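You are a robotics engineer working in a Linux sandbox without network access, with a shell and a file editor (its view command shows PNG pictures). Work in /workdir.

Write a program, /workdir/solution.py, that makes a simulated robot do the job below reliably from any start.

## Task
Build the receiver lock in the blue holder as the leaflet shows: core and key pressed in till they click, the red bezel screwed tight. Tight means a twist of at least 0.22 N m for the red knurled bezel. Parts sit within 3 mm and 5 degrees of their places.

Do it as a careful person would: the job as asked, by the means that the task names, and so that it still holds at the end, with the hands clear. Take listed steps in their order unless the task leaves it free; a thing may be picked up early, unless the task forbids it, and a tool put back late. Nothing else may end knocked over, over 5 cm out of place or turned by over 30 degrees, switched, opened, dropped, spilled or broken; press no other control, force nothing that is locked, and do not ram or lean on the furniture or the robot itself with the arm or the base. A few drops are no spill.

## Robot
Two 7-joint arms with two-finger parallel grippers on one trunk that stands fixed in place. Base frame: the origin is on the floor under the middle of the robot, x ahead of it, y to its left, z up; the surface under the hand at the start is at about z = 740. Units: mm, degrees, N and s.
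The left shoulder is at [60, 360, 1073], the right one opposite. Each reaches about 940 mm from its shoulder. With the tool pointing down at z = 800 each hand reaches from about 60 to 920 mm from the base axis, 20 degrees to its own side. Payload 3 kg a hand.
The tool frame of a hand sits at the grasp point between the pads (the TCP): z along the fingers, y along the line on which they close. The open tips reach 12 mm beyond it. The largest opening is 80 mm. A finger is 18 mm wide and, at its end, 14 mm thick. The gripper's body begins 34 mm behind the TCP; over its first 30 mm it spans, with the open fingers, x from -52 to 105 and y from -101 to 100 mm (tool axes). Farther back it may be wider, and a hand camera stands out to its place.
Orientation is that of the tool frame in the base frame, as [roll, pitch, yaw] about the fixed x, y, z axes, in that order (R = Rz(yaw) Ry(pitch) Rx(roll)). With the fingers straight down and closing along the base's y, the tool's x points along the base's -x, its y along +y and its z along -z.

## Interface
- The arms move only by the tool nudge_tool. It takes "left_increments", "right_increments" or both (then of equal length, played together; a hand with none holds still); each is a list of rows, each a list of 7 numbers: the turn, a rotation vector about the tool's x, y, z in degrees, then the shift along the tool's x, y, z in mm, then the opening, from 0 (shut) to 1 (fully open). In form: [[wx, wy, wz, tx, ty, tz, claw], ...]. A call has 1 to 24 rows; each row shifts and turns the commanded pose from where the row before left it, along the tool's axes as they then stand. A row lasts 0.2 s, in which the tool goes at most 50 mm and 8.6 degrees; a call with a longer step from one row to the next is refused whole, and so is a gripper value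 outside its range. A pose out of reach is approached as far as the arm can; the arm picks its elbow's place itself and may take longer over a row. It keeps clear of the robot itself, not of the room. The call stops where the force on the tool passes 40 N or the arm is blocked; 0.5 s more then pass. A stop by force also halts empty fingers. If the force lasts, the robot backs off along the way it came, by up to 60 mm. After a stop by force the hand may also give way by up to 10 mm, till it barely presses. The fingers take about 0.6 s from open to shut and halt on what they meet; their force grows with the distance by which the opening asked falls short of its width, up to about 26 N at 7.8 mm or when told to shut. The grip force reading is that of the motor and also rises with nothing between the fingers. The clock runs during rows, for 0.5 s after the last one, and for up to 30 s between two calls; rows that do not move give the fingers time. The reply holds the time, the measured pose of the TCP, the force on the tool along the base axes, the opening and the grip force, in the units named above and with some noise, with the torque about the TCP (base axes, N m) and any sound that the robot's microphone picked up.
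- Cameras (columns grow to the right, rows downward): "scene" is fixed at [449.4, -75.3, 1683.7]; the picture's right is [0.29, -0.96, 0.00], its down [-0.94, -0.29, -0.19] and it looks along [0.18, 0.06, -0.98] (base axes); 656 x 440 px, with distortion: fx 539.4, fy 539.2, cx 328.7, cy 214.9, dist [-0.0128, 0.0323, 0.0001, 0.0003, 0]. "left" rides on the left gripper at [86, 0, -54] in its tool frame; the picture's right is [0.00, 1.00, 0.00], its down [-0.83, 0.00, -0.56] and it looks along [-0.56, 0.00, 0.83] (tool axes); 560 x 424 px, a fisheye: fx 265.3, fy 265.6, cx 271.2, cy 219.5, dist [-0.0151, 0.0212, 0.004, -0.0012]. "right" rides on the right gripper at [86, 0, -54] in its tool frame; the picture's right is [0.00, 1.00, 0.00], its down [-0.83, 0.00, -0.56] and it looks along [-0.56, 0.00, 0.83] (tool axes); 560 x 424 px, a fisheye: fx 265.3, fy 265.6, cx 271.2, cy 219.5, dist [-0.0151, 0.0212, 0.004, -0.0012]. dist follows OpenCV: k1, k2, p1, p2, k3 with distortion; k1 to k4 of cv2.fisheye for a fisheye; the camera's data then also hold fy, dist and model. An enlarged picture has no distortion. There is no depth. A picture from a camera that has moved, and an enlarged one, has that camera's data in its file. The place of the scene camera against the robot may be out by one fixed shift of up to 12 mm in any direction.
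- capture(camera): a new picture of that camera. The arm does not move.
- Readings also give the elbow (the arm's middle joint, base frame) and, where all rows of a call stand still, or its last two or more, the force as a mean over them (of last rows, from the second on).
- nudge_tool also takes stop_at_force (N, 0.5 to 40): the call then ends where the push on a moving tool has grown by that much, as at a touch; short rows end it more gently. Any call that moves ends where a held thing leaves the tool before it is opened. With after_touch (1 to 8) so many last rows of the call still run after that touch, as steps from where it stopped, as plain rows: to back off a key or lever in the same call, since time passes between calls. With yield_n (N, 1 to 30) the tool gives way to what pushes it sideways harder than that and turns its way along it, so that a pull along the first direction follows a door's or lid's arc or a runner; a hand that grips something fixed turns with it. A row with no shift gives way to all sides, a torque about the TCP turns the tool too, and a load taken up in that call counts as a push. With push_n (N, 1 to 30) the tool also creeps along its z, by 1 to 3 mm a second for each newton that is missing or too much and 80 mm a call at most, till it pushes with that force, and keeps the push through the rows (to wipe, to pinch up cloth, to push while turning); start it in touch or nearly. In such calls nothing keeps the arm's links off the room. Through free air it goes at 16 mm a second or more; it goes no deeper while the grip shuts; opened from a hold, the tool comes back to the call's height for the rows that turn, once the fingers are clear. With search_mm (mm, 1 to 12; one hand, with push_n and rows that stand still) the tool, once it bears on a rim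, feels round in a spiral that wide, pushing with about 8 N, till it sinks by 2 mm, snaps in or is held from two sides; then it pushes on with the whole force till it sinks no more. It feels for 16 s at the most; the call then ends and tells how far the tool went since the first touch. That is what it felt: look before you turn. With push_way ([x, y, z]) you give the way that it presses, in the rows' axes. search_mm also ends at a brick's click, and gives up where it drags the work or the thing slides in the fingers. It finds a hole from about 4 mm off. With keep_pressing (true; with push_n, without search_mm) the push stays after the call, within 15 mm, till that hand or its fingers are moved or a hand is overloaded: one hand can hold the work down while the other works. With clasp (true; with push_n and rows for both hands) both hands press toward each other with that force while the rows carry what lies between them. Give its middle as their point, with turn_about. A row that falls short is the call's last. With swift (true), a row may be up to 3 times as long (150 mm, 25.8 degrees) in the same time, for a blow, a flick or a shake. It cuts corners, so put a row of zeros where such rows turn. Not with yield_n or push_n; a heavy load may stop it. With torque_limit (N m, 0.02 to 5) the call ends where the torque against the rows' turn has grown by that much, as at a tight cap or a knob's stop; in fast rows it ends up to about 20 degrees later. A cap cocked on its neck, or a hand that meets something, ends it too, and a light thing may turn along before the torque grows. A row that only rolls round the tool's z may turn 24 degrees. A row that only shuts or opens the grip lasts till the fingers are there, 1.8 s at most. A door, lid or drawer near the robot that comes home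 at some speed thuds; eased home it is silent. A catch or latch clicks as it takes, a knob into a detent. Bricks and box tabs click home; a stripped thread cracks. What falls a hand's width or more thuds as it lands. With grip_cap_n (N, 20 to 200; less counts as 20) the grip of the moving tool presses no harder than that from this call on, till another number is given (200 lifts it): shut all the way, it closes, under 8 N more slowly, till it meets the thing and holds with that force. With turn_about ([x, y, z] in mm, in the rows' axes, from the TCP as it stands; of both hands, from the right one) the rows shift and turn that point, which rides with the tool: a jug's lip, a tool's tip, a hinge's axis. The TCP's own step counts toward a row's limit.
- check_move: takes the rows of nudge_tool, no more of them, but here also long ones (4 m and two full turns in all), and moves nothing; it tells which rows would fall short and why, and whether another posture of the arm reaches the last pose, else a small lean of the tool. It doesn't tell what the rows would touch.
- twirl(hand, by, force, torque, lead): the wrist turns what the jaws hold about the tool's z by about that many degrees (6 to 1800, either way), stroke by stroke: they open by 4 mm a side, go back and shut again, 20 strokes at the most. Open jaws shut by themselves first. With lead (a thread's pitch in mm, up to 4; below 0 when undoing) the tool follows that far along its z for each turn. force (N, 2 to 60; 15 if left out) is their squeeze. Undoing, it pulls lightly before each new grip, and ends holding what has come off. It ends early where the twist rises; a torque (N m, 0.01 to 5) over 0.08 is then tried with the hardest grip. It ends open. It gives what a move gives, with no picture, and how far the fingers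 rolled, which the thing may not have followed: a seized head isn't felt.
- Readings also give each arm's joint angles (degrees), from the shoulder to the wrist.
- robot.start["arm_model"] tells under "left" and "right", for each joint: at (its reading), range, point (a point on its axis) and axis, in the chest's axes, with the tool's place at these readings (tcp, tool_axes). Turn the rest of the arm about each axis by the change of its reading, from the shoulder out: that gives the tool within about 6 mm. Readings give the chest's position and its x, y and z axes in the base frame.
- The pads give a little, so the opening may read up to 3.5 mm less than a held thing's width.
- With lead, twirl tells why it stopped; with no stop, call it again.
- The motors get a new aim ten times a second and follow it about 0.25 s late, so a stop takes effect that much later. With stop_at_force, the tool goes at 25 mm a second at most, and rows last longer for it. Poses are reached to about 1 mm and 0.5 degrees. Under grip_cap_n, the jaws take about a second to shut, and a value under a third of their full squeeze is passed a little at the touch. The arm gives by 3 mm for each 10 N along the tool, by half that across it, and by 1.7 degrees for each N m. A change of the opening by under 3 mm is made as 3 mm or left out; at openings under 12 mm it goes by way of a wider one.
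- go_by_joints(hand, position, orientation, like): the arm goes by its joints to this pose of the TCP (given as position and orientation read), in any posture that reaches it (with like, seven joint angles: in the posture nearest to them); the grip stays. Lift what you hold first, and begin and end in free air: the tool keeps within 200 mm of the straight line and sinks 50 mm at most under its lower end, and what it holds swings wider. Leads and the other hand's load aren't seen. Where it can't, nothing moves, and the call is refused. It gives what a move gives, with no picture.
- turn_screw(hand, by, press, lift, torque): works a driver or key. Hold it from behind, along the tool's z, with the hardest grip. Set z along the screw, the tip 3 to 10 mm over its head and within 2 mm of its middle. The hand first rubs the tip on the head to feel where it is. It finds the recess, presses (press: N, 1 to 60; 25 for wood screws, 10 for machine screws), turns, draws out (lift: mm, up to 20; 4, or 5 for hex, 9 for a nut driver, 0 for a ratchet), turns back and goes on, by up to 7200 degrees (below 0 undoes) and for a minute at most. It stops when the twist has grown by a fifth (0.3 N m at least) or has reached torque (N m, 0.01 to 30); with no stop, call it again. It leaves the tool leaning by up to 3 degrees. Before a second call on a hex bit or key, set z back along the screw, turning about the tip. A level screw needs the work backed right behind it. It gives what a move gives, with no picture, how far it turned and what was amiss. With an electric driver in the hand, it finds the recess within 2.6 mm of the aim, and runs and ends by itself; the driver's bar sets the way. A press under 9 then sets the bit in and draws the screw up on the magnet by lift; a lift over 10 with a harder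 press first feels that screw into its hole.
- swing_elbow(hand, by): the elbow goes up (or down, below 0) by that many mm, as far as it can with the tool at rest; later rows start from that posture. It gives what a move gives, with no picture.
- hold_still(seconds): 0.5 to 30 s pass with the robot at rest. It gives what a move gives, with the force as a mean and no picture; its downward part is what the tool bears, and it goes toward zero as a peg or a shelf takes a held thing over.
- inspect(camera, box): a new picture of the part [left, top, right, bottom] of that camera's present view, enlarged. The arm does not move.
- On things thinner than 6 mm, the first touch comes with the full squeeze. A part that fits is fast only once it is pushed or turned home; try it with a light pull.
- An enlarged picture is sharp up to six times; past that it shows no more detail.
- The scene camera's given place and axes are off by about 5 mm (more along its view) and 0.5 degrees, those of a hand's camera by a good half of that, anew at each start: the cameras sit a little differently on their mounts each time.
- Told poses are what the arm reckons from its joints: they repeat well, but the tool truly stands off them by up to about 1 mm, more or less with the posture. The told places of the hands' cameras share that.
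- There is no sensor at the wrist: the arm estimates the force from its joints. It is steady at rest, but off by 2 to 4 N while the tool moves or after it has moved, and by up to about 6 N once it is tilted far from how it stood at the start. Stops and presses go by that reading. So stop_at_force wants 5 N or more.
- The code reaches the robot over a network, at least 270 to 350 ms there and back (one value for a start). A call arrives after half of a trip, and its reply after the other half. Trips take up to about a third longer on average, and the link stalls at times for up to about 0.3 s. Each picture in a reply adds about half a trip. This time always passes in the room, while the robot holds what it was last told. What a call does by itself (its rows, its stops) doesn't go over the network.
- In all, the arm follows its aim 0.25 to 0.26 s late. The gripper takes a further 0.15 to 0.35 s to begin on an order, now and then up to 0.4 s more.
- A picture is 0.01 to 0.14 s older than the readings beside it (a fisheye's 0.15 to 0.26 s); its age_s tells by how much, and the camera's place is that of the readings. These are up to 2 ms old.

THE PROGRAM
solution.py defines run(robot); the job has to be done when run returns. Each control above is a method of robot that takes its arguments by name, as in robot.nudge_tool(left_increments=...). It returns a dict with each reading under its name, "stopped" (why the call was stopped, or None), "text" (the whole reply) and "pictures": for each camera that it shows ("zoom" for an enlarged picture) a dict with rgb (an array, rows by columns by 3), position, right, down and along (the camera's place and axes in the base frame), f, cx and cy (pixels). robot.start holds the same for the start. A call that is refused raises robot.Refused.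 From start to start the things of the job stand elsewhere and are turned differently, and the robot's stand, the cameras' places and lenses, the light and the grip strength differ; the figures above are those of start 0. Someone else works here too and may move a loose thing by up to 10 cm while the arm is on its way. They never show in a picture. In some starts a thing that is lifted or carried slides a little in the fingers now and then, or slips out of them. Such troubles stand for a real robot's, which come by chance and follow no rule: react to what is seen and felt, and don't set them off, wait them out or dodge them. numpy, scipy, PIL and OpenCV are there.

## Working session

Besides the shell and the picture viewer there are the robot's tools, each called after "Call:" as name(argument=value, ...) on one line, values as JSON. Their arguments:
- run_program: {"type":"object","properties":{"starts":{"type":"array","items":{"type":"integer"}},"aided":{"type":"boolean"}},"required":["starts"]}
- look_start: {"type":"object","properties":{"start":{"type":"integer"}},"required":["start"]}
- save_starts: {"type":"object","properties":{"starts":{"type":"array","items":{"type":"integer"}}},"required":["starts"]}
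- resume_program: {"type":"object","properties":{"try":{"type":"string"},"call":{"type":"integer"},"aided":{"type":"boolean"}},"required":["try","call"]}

Start 0 reads:
time_s: 0.0
left_position: [477.6, 268.4, 1088.4]
left_orientation: [180.0, 0.0, -180.0]
left_wrist_force: [0.0, 0.0, 0.0]
left_ft_torque: [0.0, 0.0, 0.0]
left_opening: 79.9
left_grip_force: 0.0
left_joint angles: [4.6, -21.7, 7.2, 138.7, 3.0, 62.9, 9.9]
left_elbow: [18.0, 353.1, 1397.0]
right_position: [595.8, -260.4, 1082.2]
right_orientation: [180.0, 0.0, -179.9]
right_wrist_force: [0.0, 0.0, 0.0]
right_ft_torque: [0.0, 0.0, 0.0]
right_opening: 79.9
right_grip_force: 0.0
right_joint angles: [5.5, -0.9, 5.0, 118.0, 0.1, 62.9, 10.4]
right_elbow: [136.1, -344.9, 1390.1]
chest position: [-0.1, -0.1, 1072.9]
chest axes: [[1.0, 0.0004, 0.0], [-0.0004, 1.0, 0.0], [0.0, 0.0, 1.0]]
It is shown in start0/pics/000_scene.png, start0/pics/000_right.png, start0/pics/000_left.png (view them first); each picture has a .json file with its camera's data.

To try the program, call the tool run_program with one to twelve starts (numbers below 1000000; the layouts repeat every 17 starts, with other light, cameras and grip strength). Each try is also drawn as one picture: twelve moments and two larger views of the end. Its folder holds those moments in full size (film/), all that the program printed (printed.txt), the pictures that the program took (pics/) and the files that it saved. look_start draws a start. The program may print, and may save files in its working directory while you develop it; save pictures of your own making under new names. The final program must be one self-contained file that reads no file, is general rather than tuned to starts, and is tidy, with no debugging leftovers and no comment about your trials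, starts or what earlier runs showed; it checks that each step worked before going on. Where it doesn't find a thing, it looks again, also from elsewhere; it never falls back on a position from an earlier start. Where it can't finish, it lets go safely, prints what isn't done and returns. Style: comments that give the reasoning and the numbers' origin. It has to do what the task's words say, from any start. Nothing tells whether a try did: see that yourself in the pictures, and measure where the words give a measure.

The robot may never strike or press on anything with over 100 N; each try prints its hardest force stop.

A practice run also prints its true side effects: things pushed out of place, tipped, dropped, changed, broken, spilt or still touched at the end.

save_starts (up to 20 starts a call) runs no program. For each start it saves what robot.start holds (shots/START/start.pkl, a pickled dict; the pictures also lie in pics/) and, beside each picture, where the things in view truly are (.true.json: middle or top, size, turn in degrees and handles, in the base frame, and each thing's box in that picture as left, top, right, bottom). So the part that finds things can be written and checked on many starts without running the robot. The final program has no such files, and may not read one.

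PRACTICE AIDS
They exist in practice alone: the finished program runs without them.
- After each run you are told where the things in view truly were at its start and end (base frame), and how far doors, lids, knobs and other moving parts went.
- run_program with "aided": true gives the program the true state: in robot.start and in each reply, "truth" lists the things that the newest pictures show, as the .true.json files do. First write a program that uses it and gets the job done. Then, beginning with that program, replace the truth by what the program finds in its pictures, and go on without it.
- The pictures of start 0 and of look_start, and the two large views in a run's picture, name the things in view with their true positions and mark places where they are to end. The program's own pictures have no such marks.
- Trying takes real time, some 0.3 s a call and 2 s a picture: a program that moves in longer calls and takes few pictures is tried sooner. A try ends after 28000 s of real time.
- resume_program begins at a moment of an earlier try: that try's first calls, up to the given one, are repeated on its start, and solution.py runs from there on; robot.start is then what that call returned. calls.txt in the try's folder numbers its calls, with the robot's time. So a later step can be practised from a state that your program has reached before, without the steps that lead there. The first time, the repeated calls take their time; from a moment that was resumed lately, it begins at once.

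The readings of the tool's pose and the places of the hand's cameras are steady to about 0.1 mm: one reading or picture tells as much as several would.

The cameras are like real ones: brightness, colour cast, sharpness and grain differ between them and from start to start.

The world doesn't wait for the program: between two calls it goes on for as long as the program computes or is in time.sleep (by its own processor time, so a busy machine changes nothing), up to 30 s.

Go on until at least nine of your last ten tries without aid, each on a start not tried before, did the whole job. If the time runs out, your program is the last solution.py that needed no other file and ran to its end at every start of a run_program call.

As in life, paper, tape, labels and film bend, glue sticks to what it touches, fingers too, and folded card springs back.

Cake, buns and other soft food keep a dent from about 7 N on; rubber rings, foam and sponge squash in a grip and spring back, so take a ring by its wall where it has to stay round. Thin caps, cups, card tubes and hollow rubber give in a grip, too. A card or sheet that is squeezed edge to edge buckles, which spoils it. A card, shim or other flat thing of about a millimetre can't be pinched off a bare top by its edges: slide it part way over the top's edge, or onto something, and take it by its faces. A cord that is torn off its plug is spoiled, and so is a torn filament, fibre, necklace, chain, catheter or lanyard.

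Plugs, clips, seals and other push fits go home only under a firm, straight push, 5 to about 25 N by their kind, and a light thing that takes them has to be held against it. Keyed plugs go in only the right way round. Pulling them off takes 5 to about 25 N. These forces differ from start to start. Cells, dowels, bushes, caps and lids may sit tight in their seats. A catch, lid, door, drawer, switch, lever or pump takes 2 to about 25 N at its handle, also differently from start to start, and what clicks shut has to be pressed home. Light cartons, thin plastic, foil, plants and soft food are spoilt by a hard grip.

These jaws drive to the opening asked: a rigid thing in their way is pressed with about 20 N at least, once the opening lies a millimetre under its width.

```bash
cd /workdir; ls -laR . | head -50; cat start0/pics/*.json; nproc; free -g; python3 -c "import cv2, scipy, numpy; print(cv2.__version__, scipy.__version__, numpy.__version__)"
```

```text
.:
total 16
drwxr-xr-x  4 agent agent 4096 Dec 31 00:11 .
drwxr-xr-x 22 root  root  4096 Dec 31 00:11 ..
drwxr-xr-x  2 agent agent 4096 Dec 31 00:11 pics
drwxr-xr-x  3 agent agent 4096 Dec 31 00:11 start0

./pics:
total 8
drwxr-xr-x 2 agent agent 4096 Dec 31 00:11 .
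drwxr-xr-x 4 agent agent 4096 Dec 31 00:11 ..

./start0:
total 12
drwxr-xr-x 3 agent agent 4096 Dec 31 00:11 .
drwxr-xr-x 4 agent agent 4096 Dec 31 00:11 ..
drwxr-xr-x 2 agent agent 4096 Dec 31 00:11 pics

./start0/pics:
total 956
drwxr-xr-x 2 agent agent   4096 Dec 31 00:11 .
drwxr-xr-x 3 agent agent   4096 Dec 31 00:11 ..
-rw-r--r-- 1 agent agent    270 Jan  1  1970 000_left.json
-rw-r--r-- 1 agent agent 276407 Jan  1  1970 000_left.png
-rw-r--r-- 1 agent agent    272 Jan  1  1970 000_right.json
-rw-r--r-- 1 agent agent 262115 Jan  1  1970 000_right.png
-rw-r--r-- 1 agent agent    274 Jan  1  1970 000_scene.json
-rw-r--r-- 1 agent agent 414579 Jan  1  1970 000_scene.png
{"position": [391.8, 269.2, 1142.3], "right": [-0.0006, 1.0, -0.001], "down": [0.8266, 0.0011, 0.5627], "along": [0.5627, -0.0005, -0.8266], "f": 265.3, "cx": 271.2, "cy": 219.5, "fy": 265.6, "dist": [-0.0151, 0.0212, 0.004, -0.0012], "model": "fisheye", "age_s": 0.227}{"position": [508.5, -259.1, 1136.4], "right": [-0.0021, 1.0, -0.0018], "down": [0.8262, 0.0027, 0.5634], "along": [0.5634, -0.0003, -0.8263], "f": 265.3, "cx": 271.2, "cy": 219.5, "fy": 265.6, "dist": [-0.0151, 0.0212, 0.004, -0.0012], "model": "fisheye", "age_s": 0.214}{"position": [449.4, -75.3, 1683.7], "right": [0.2937, -0.9559, 0.0], "down": [-0.9378, -0.2881, -0.1934], "along": [0.1849, 0.0568, -0.9811], "f": 539.4, "cx": 328.7, "cy": 214.9, "fy": 539.2, "dist": [-0.0128, 0.0323, 0.0001, 0.0003, 0], "model": "radial", "age_s": 0.017}2
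               total        used        free      shared  buff/cache   available
Mem:               3           0           3           0           0           3
Swap:              0           0           0
4.12.0 1.16.1 2.3.5
```

View /workdir/start0/pics/000_scene.png

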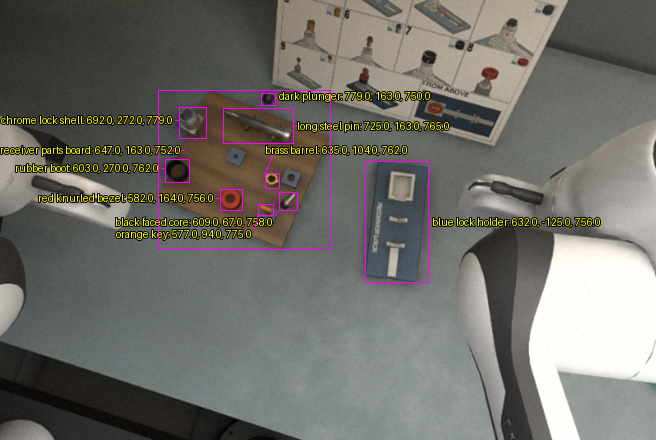

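View /workdir/start0/pics/000_right.png

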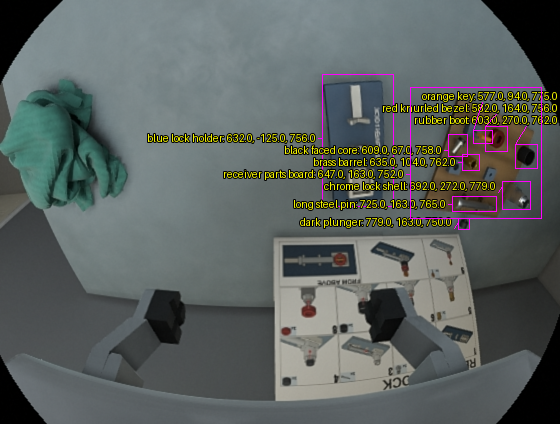

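View /workdir/start0/pics/000_left.png

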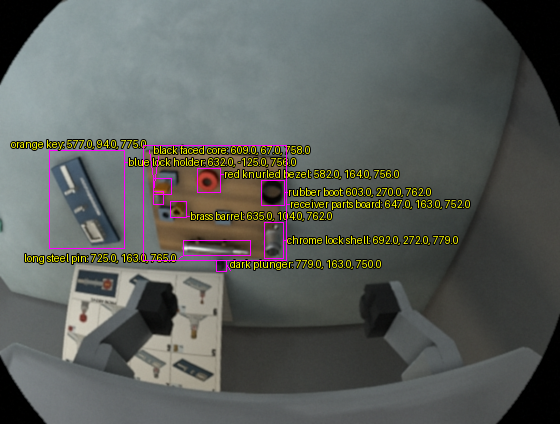

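Call:
save_starts(starts=[0,1,2,3,4,5,6,7,8,9,10,11,12,13,14,15,16])

```text
shots/0: start.pkl, pics/000_scene.true.json, pics/000_right.true.json, pics/000_left.true.json
shots/1: start.pkl, pics/000_scene.true.json, pics/000_right.true.json, pics/000_left.true.json
shots/2: start.pkl, pics/000_scene.true.json, pics/000_right.true.json, pics/000_left.true.json
shots/3: start.pkl, pics/000_scene.true.json, pics/000_right.true.json, pics/000_left.true.json
shots/4: start.pkl, pics/000_scene.true.json, pics/000_right.true.json, pics/000_left.true.json
shots/5: start.pkl, pics/000_scene.true.json, pics/000_right.true.json, pics/000_left.true.json
shots/6: start.pkl, pics/000_scene.true.json, pics/000_right.true.json, pics/000_left.true.json
shots/7: start.pkl, pics/000_scene.true.json, pics/000_right.true.json, pics/000_left.true.json
shots/8: start.pkl, pics/000_scene.true.json, pics/000_right.true.json, pics/000_left.true.json
shots/9: start.pkl, pics/000_scene.true.json, pics/000_right.true.json, pics/000_left.true.json
shots/10: start.pkl, pics/000_scene.true.json, pics/000_right.true.json, pics/000_left.true.json
shots/11: start.pkl, pics/000_scene.true.json, pics/000_right.true.json, pics/000_left.true.json
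shots/12: start.pkl, pics/000_scene.true.json, pics/000_right.true.json, pics/000_left.true.json
shots/13: start.pkl, pics/000_scene.true.json, pics/000_right.true.json, pics/000_left.true.json
shots/14: start.pkl, pics/000_scene.true.json, pics/000_right.true.json, pics/000_left.true.json
shots/15: start.pkl, pics/000_scene.true.json, pics/000_right.true.json, pics/000_left.true.json
shots/16: start.pkl, pics/000_scene.true.json, pics/000_right.true.json, pics/000_left.true.json
```

Call:
look_start(start=1)

```text
time_s: 0.0
left_position: [615.3, 318.3, 1063.7]
left_orientation: [180.0, 0.0, 180.0]
left_wrist_force: [0.0, 0.0, 0.0]
left_ft_torque: [0.0, 0.0, 0.0]
left_opening: 80.1
left_grip_force: 0.1
left_joint angles: [3.3, 2.0, 1.0, 117.2, 0.0, 60.7, 4.4]
left_elbow: [153.1, 353.0, 1386.0]
right_position: [551.9, -278.4, 1004.0]
right_orientation: [-180.0, 0.0, 180.0]
right_wrist_force: [0.0, 0.0, 0.0]
right_ft_torque: [0.0, 0.0, 0.0]
right_opening: 80.1
right_grip_force: 0.1
right_joint angles: [5.4, -3.6, 4.0, 133.4, 0.3, 50.2, 9.2]
right_elbow: [121.9, -348.0, 1392.9]
chest position: [0.0, -0.1, 1073.0]
chest axes: [[1.0, 0.0, 0.0], [0.0, 1.0, 0.0], [0.0, 0.0, 1.0]]
pictures: runs/002_start1/pics/000_scene.png, runs/002_start1/pics/000_right.png, runs/002_start1/pics/000_left.png
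```

```bash
cd /workdir; ls shots/0 shots/0/pics; cat shots/0/pics/000_scene.true.json; echo; cat shots/1/pics/000_scene.true.json; python3 -c "
import pickle
d=pickle.load(open('shots/0/start.pkl','rb'))
for k,v in d.items():
    if k=='pictures':
        for c,p in v.items(): print(c,{a:(b if a!='rgb' else b.shape) for a,b in p.items()})
    else: print(k,':',v)
"
```

```text
shots/0:
pics
start.pkl

shots/0/pics:
000_left.json
000_left.png
000_left.true.json
000_right.json
000_right.png
000_right.true.json
000_scene.json
000_scene.png
000_scene.true.json
{"time_s": 0.0, "things": [{"name": "blue lock holder", "centre": [632.0, -125.0, 756.0], "size": [205.0, 90.0, 32.0], "yaw": -170.0, "tilt": 0, "foot_top_z": [740.0, 772.0], "box": [365, 161, 428, 282]}, {"name": "chrome lock shell", "centre": [692.0, 272.0, 779.0], "size": [36.0, 30.0, 60.0], "yaw": -14.0, "tilt": 0, "foot_top_z": [749.0, 809.0], "box": [179, 107, 206, 138]}, {"name": "long steel pin", "centre": [725.0, 163.0, 765.0], "size": [24.0, 24.0, 130.0], "yaw": -5.0, "tilt": 90, "foot_top_z": [753.0, 777.0], "box": [223, 108, 293, 143]}, {"name": "dark plunger", "centre": [779.0, 163.0, 750.0], "size": [20.0, 20.0, 19.0], "yaw": -93.0, "tilt": 90, "foot_top_z": [738.0, 761.0], "box": [261, 93, 275, 105]}, {"name": "brass barrel", "centre": [635.0, 104.0, 762.0], "size": [19.0, 25.0, 26.0], "yaw": -9.0, "tilt": 0, "foot_top_z": [749.0, 775.0], "box": [265, 173, 279, 188]}, {"name": "rubber boot", "centre": [603.0, 270.0, 762.0], "size": [35.0, 35.0, 26.0], "yaw": -8.0, "tilt": 0, "foot_top_z": [749.0, 775.0], "box": [165, 159, 189, 182]}, {"name": "black faced core", "centre": [609.0, 67.0, 758.0], "size": [19.0, 19.0, 32.0], "yaw": -22.0, "tilt": 80, "foot_top_z": [746.0, 770.0], "box": [279, 192, 297, 210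]}, {"name": "red knurled bezel", "centre": [582.0, 164.0, 756.0], "size": [35.0, 35.0, 15.0], "yaw": -95.0, "tilt": 0, "foot_top_z": [749.0, 764.0], "box": [220, 189, 242, 210]}, {"name": "orange key", "centre": [577.0, 94.0, 775.0], "size": [24.0, 6.0, 53.0], "yaw": -95.0, "tilt": 3, "foot_top_z": [749.0, 802.0], "box": [258, 204, 273, 215]}, {"name": "receiver parts board", "centre": [647.0, 163.0, 752.0], "size": [240.0, 220.0, 24.0], "yaw": -95.0, "tilt": 0, "foot_top_z": [740.0, 764.0], "box": [158, 90, 330, 249]}]}
{"time_s": 0.0, "things": [{"name": "blue lock holder", "centre": [700.0, -174.0, 756.0], "size": [205.0, 90.0, 32.0], "yaw": 11.0, "tilt": 0, "foot_top_z": [740.0, 772.0], "box": [306, 203, 426, 258]}, {"name": "chrome lock shell", "centre": [687.0, 294.0, 775.0], "size": [36.0, 30.0, 60.0], "yaw": -112.0, "tilt": 23, "foot_top_z": [740.0, 809.0], "box": [134, 347, 183, 395]}, {"name": "long steel pin", "centre": [789.0, 170.0, 765.0], "size": [24.0, 24.0, 130.0], "yaw": 8.0, "tilt": 90, "foot_top_z": [753.0, 777.0], "box": [151, 265, 220, 319]}, {"name": "dark plunger", "centre": [731.0, 300.0, 750.0], "size": [20.0, 20.0, 19.0], "yaw": 9.0, "tilt": 90, "foot_top_z": [736.0, 763.0], "box": [125, 360, 142, 378]}, {"name": "brass barrel", "centre": [743.0, 44.0, 762.0], "size": [19.0, 25.0, 26.0], "yaw": -165.0, "tilt": 0, "foot_top_z": [749.0, 775.0], "box": [259, 257, 272, 276]}, {"name": "rubber boot", "centre": [689.0, 217.0, 762.0], "size": [35.0, 35.0, 26.0], "yaw": 47.0, "tilt": 0, "foot_top_z": [749.0, 775.0], "box": [189, 326, 218, 358]}, {"name": "black faced core", "centre": [748.0, 191.0, 758.0], "size": [19.0, 19.0, 32.0], "yaw": -103.0, "tilt": 80, "foot_top_z": [746.0, 770.0], "box": [180, 308, 204, 322]}, {"name": "red knurled bezel", "centre":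 [636.0, 145.0, 756.0], "size": [35.0, 35.0, 15.0], "yaw": -177.0, "tilt": 0, "foot_top_z": [749.0, 764.0], "box": [256, 321, 282, 345]}, {"name": "orange key", "centre": [658.0, 73.0, 775.0], "size": [24.0, 6.0, 53.0], "yaw": -84.0, "tilt": 3, "foot_top_z": [749.0, 802.0], "box": [284, 274, 298, 300]}, {"name": "receiver parts board", "centre": [713.0, 154.0, 752.0], "size": [240.0, 220.0, 24.0], "yaw": -84.0, "tilt": 0, "foot_top_z": [740.0, 764.0], "box": [113, 254, 333, 409]}, {"name": "green t-shirt", "centre": [663.0, -647.0, 781.0], "corners": [[540.0, -601.0, 745.0], [581.0, -721.0, 794.0], [782.0, -718.0, 755.0], [727.0, -518.0, 741.0]], "top_z": 861.0, "own_corners": [[794.0, -648.0, 743.0], [647.0, -671.0, 742.0], [759.0, -542.0, 741.0], [748.0, -714.0, 741.0]], "lies_open": 0.13, "neck": [532.0, -621.0, 748.0], "box": [435, 106, 551, 178]}]}stopped : None
text : time_s: 0.0
left_position: [477.6, 268.4, 1088.4]
left_orientation: [180.0, 0.0, -180.0]
left_wrist_force: [0.0, 0.0, 0.0]
left_ft_torque: [0.0, 0.0, 0.0]
left_opening: 79.9
left_grip_force: 0.0
left_joint angles: [4.6, -21.7, 7.2, 138.7, 3.0, 62.9, 9.9]
left_elbow: [18.0, 353.1, 1397.0]
right_position: [595.8, -260.4, 1082.2]
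right_orientation: [180.0, 0.0, -179.9]
right_wrist_force: [0.0, 0.0, 0.0]
right_ft_torque: [0.0, 0.0, 0.0]
right_opening: 79.9
right_grip_force: 0.0
right_joint angles: [5.5, -0.9, 5.0, 118.0, 0.1, 62.9, 10.4]
right_elbow: [136.1, -344.9, 1390.1]
chest position: [-0.1, -0.1, 1072.9]
chest axes: [[1.0, 0.0004, 0.0], [-0.0004, 1.0, 0.0], [0.0, 0.0, 1.0]]
time_s : 0.0
left_position : [477.6, 268.4, 1088.4]
left_orientation : [180.0, 0.0, -180.0]
left_wrist_force : [0.0, 0.0, 0.0]
left_ft_torque : [0.0, 0.0, 0.0]
left_opening : 79.9
left_grip_force : 0.0
left_joint angles : [4.6, -21.7, 7.2, 138.7, 3.0, 62.9, 9.9]
left_elbow : [18.0, 353.1, 1397.0]
right_position : [595.8, -260.4, 1082.2]
right_orientation : [180.0, 0.0, -179.9]
right_wrist_force : [0.0, 0.0, 0.0]
right_ft_torque : [0.0, 0.0, 0.0]
right_opening : 79.9
right_grip_force : 0.0
right_joint angles : [5.5, -0.9, 5.0, 118.0, 0.1, 62.9, 10.4]
right_elbow : [136.1, -344.9, 1390.1]
chest position : [-0.1, -0.1, 1072.9]
chest axes : [[1.0, 0.0004, 0.0], [-0.0004, 1.0, 0.0], [0.0, 0.0, 1.0]]
scene {'position': array([ 449.4,  -75.3, 1683.7]), 'right': array([ 0.2937, -0.9559,  0.    ]), 'down': array([-0.9378, -0.2881, -0.1934]), 'along': array([ 0.1849,  0.0568, -0.9811]), 'f': 539.4, 'cx': 328.7, 'cy': 214.9, 'fy': 539.2, 'dist': array([-0.0128,  0.0323,  0.0001,  0.0003,  0.    ]), 'model': 'radial', 'age_s': 0.017, 'rgb': (440, 656, 3)}
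right {'position': array([ 508.5, -259.1, 1136.4]), 'right': array([-0.0021,  1.    , -0.0018]), 'down': array([0.8262, 0.0027, 0.5634]), 'along': array([ 5.634e-01, -3.000e-04, -8.263e-01]), 'f': 265.3, 'cx': 271.2, 'cy': 219.5, 'fy': 265.6, 'dist': array([-0.0151,  0.0212,  0.004 , -0.0012]), 'model': 'fisheye', 'age_s': 0.214, 'rgb': (424, 560, 3)}
left {'position': array([ 391.8,  269.2, 1142.3]), 'right': array([-6.e-04,  1.e+00, -1.e-03]), 'down': array([0.8266, 0.0011, 0.5627]), 'along': array([ 5.627e-01, -5.000e-04, -8.266e-01]), 'f': 265.3, 'cx': 271.2, 'cy': 219.5, 'fy': 265.6, 'dist': array([-0.0151,  0.0212,  0.004 , -0.0012]), 'model': 'fisheye', 'age_s': 0.227, 'rgb': (424, 560, 3)}
arm_model : {'left': {'at': [4.6, -21.74, 7.19, 138.71, 2.95, 62.93, 9.92], 'range': [[-164.0, 164.0], [-99.0, 99.0], [-164.0, 164.0], [6.0, 174.0], [-164.0, 164.0], [-33.0, 179.0], [-209.0, 119.0]], 'point': [[60.0, 360.0, 0.0], [60.0, 360.0, 0.0], [-56.7, 369.4, 293.5], [18.3, 353.0, 323.8], [391.2, 283.3, 222.3], [391.2, 283.3, 222.3], [477.9, 268.2, 115.3]], 'axis': [[0.0, 0.0, -1.0], [0.0803, 0.9968, 0.0], [0.3692, -0.0297, -0.9289], [0.1956, 0.9796, 0.0464], [-0.8769, 0.1535, 0.4554], [0.1727, 0.985, 0.0005], [0.0003, -0.0006, 1.0]], 'slides': [False, False, False, False, False, False, False], 'tcp': [477.8, 268.3, 15.3], 'tool_axes': [[-1.0, 0.0004, 0.0003], [0.0004, 1.0, 0.0006], [-0.0003, 0.0006, -1.0]]}, 'right': {'at': [5.54, -0.95, 4.96, 117.99, 0.07, 62.94, 10.41], 'range': [[-164.0, 164.0], [-99.0, 99.0], [-164.0, 164.0], [6.0, 174.0], [-164.0, 164.0], [-33.0, 179.0], [-209.0, 119.0]], 'point': [[60.0, -360.0, 0.0], [60.0, -360.0, 0.0], [54.8, -360.5, 316.0], [135.9, -345.5, 317.3], [509.1, -276.5, 216.2], [509.1, -276.5, 216.2], [595.7, -260.5, 109.2]], 'axis': [[0.0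, 0.0, 1.0], [-0.0966, 0.9953, 0.0], [-0.0165, -0.0016, 0.9999], [-0.1822, 0.9833, -0.0014], [0.8758, 0.1616, -0.4547], [-0.1817, 0.9834, -0.0004], [0.0003, -0.0003, -1.0]], 'slides': [False, False, False, False, False, False, False], 'tcp': [595.7, -260.6, 9.2], 'tool_axes': [[-1.0, -0.0009, -0.0003], [-0.0009, 1.0, -0.0003], [0.0003, -0.0003, -1.0]]}}
```

```bash
cd /workdir; python3 -c "
import cv2,numpy as np
ims=[cv2.imread(f'shots/{i}/pics/000_scene.png') for i in range(17)]
for k in range(2):
    sub=ims[k*9:k*9+9]
    while len(sub)<9: sub.append(np.zeros_like(ims[0]))
    cv2.imwrite(f'pics/m{k}.png',np.vstack([np.hstack(sub[r*3:r*3+3]) for r in range(3)]))
"
```

```text
(no output)
```

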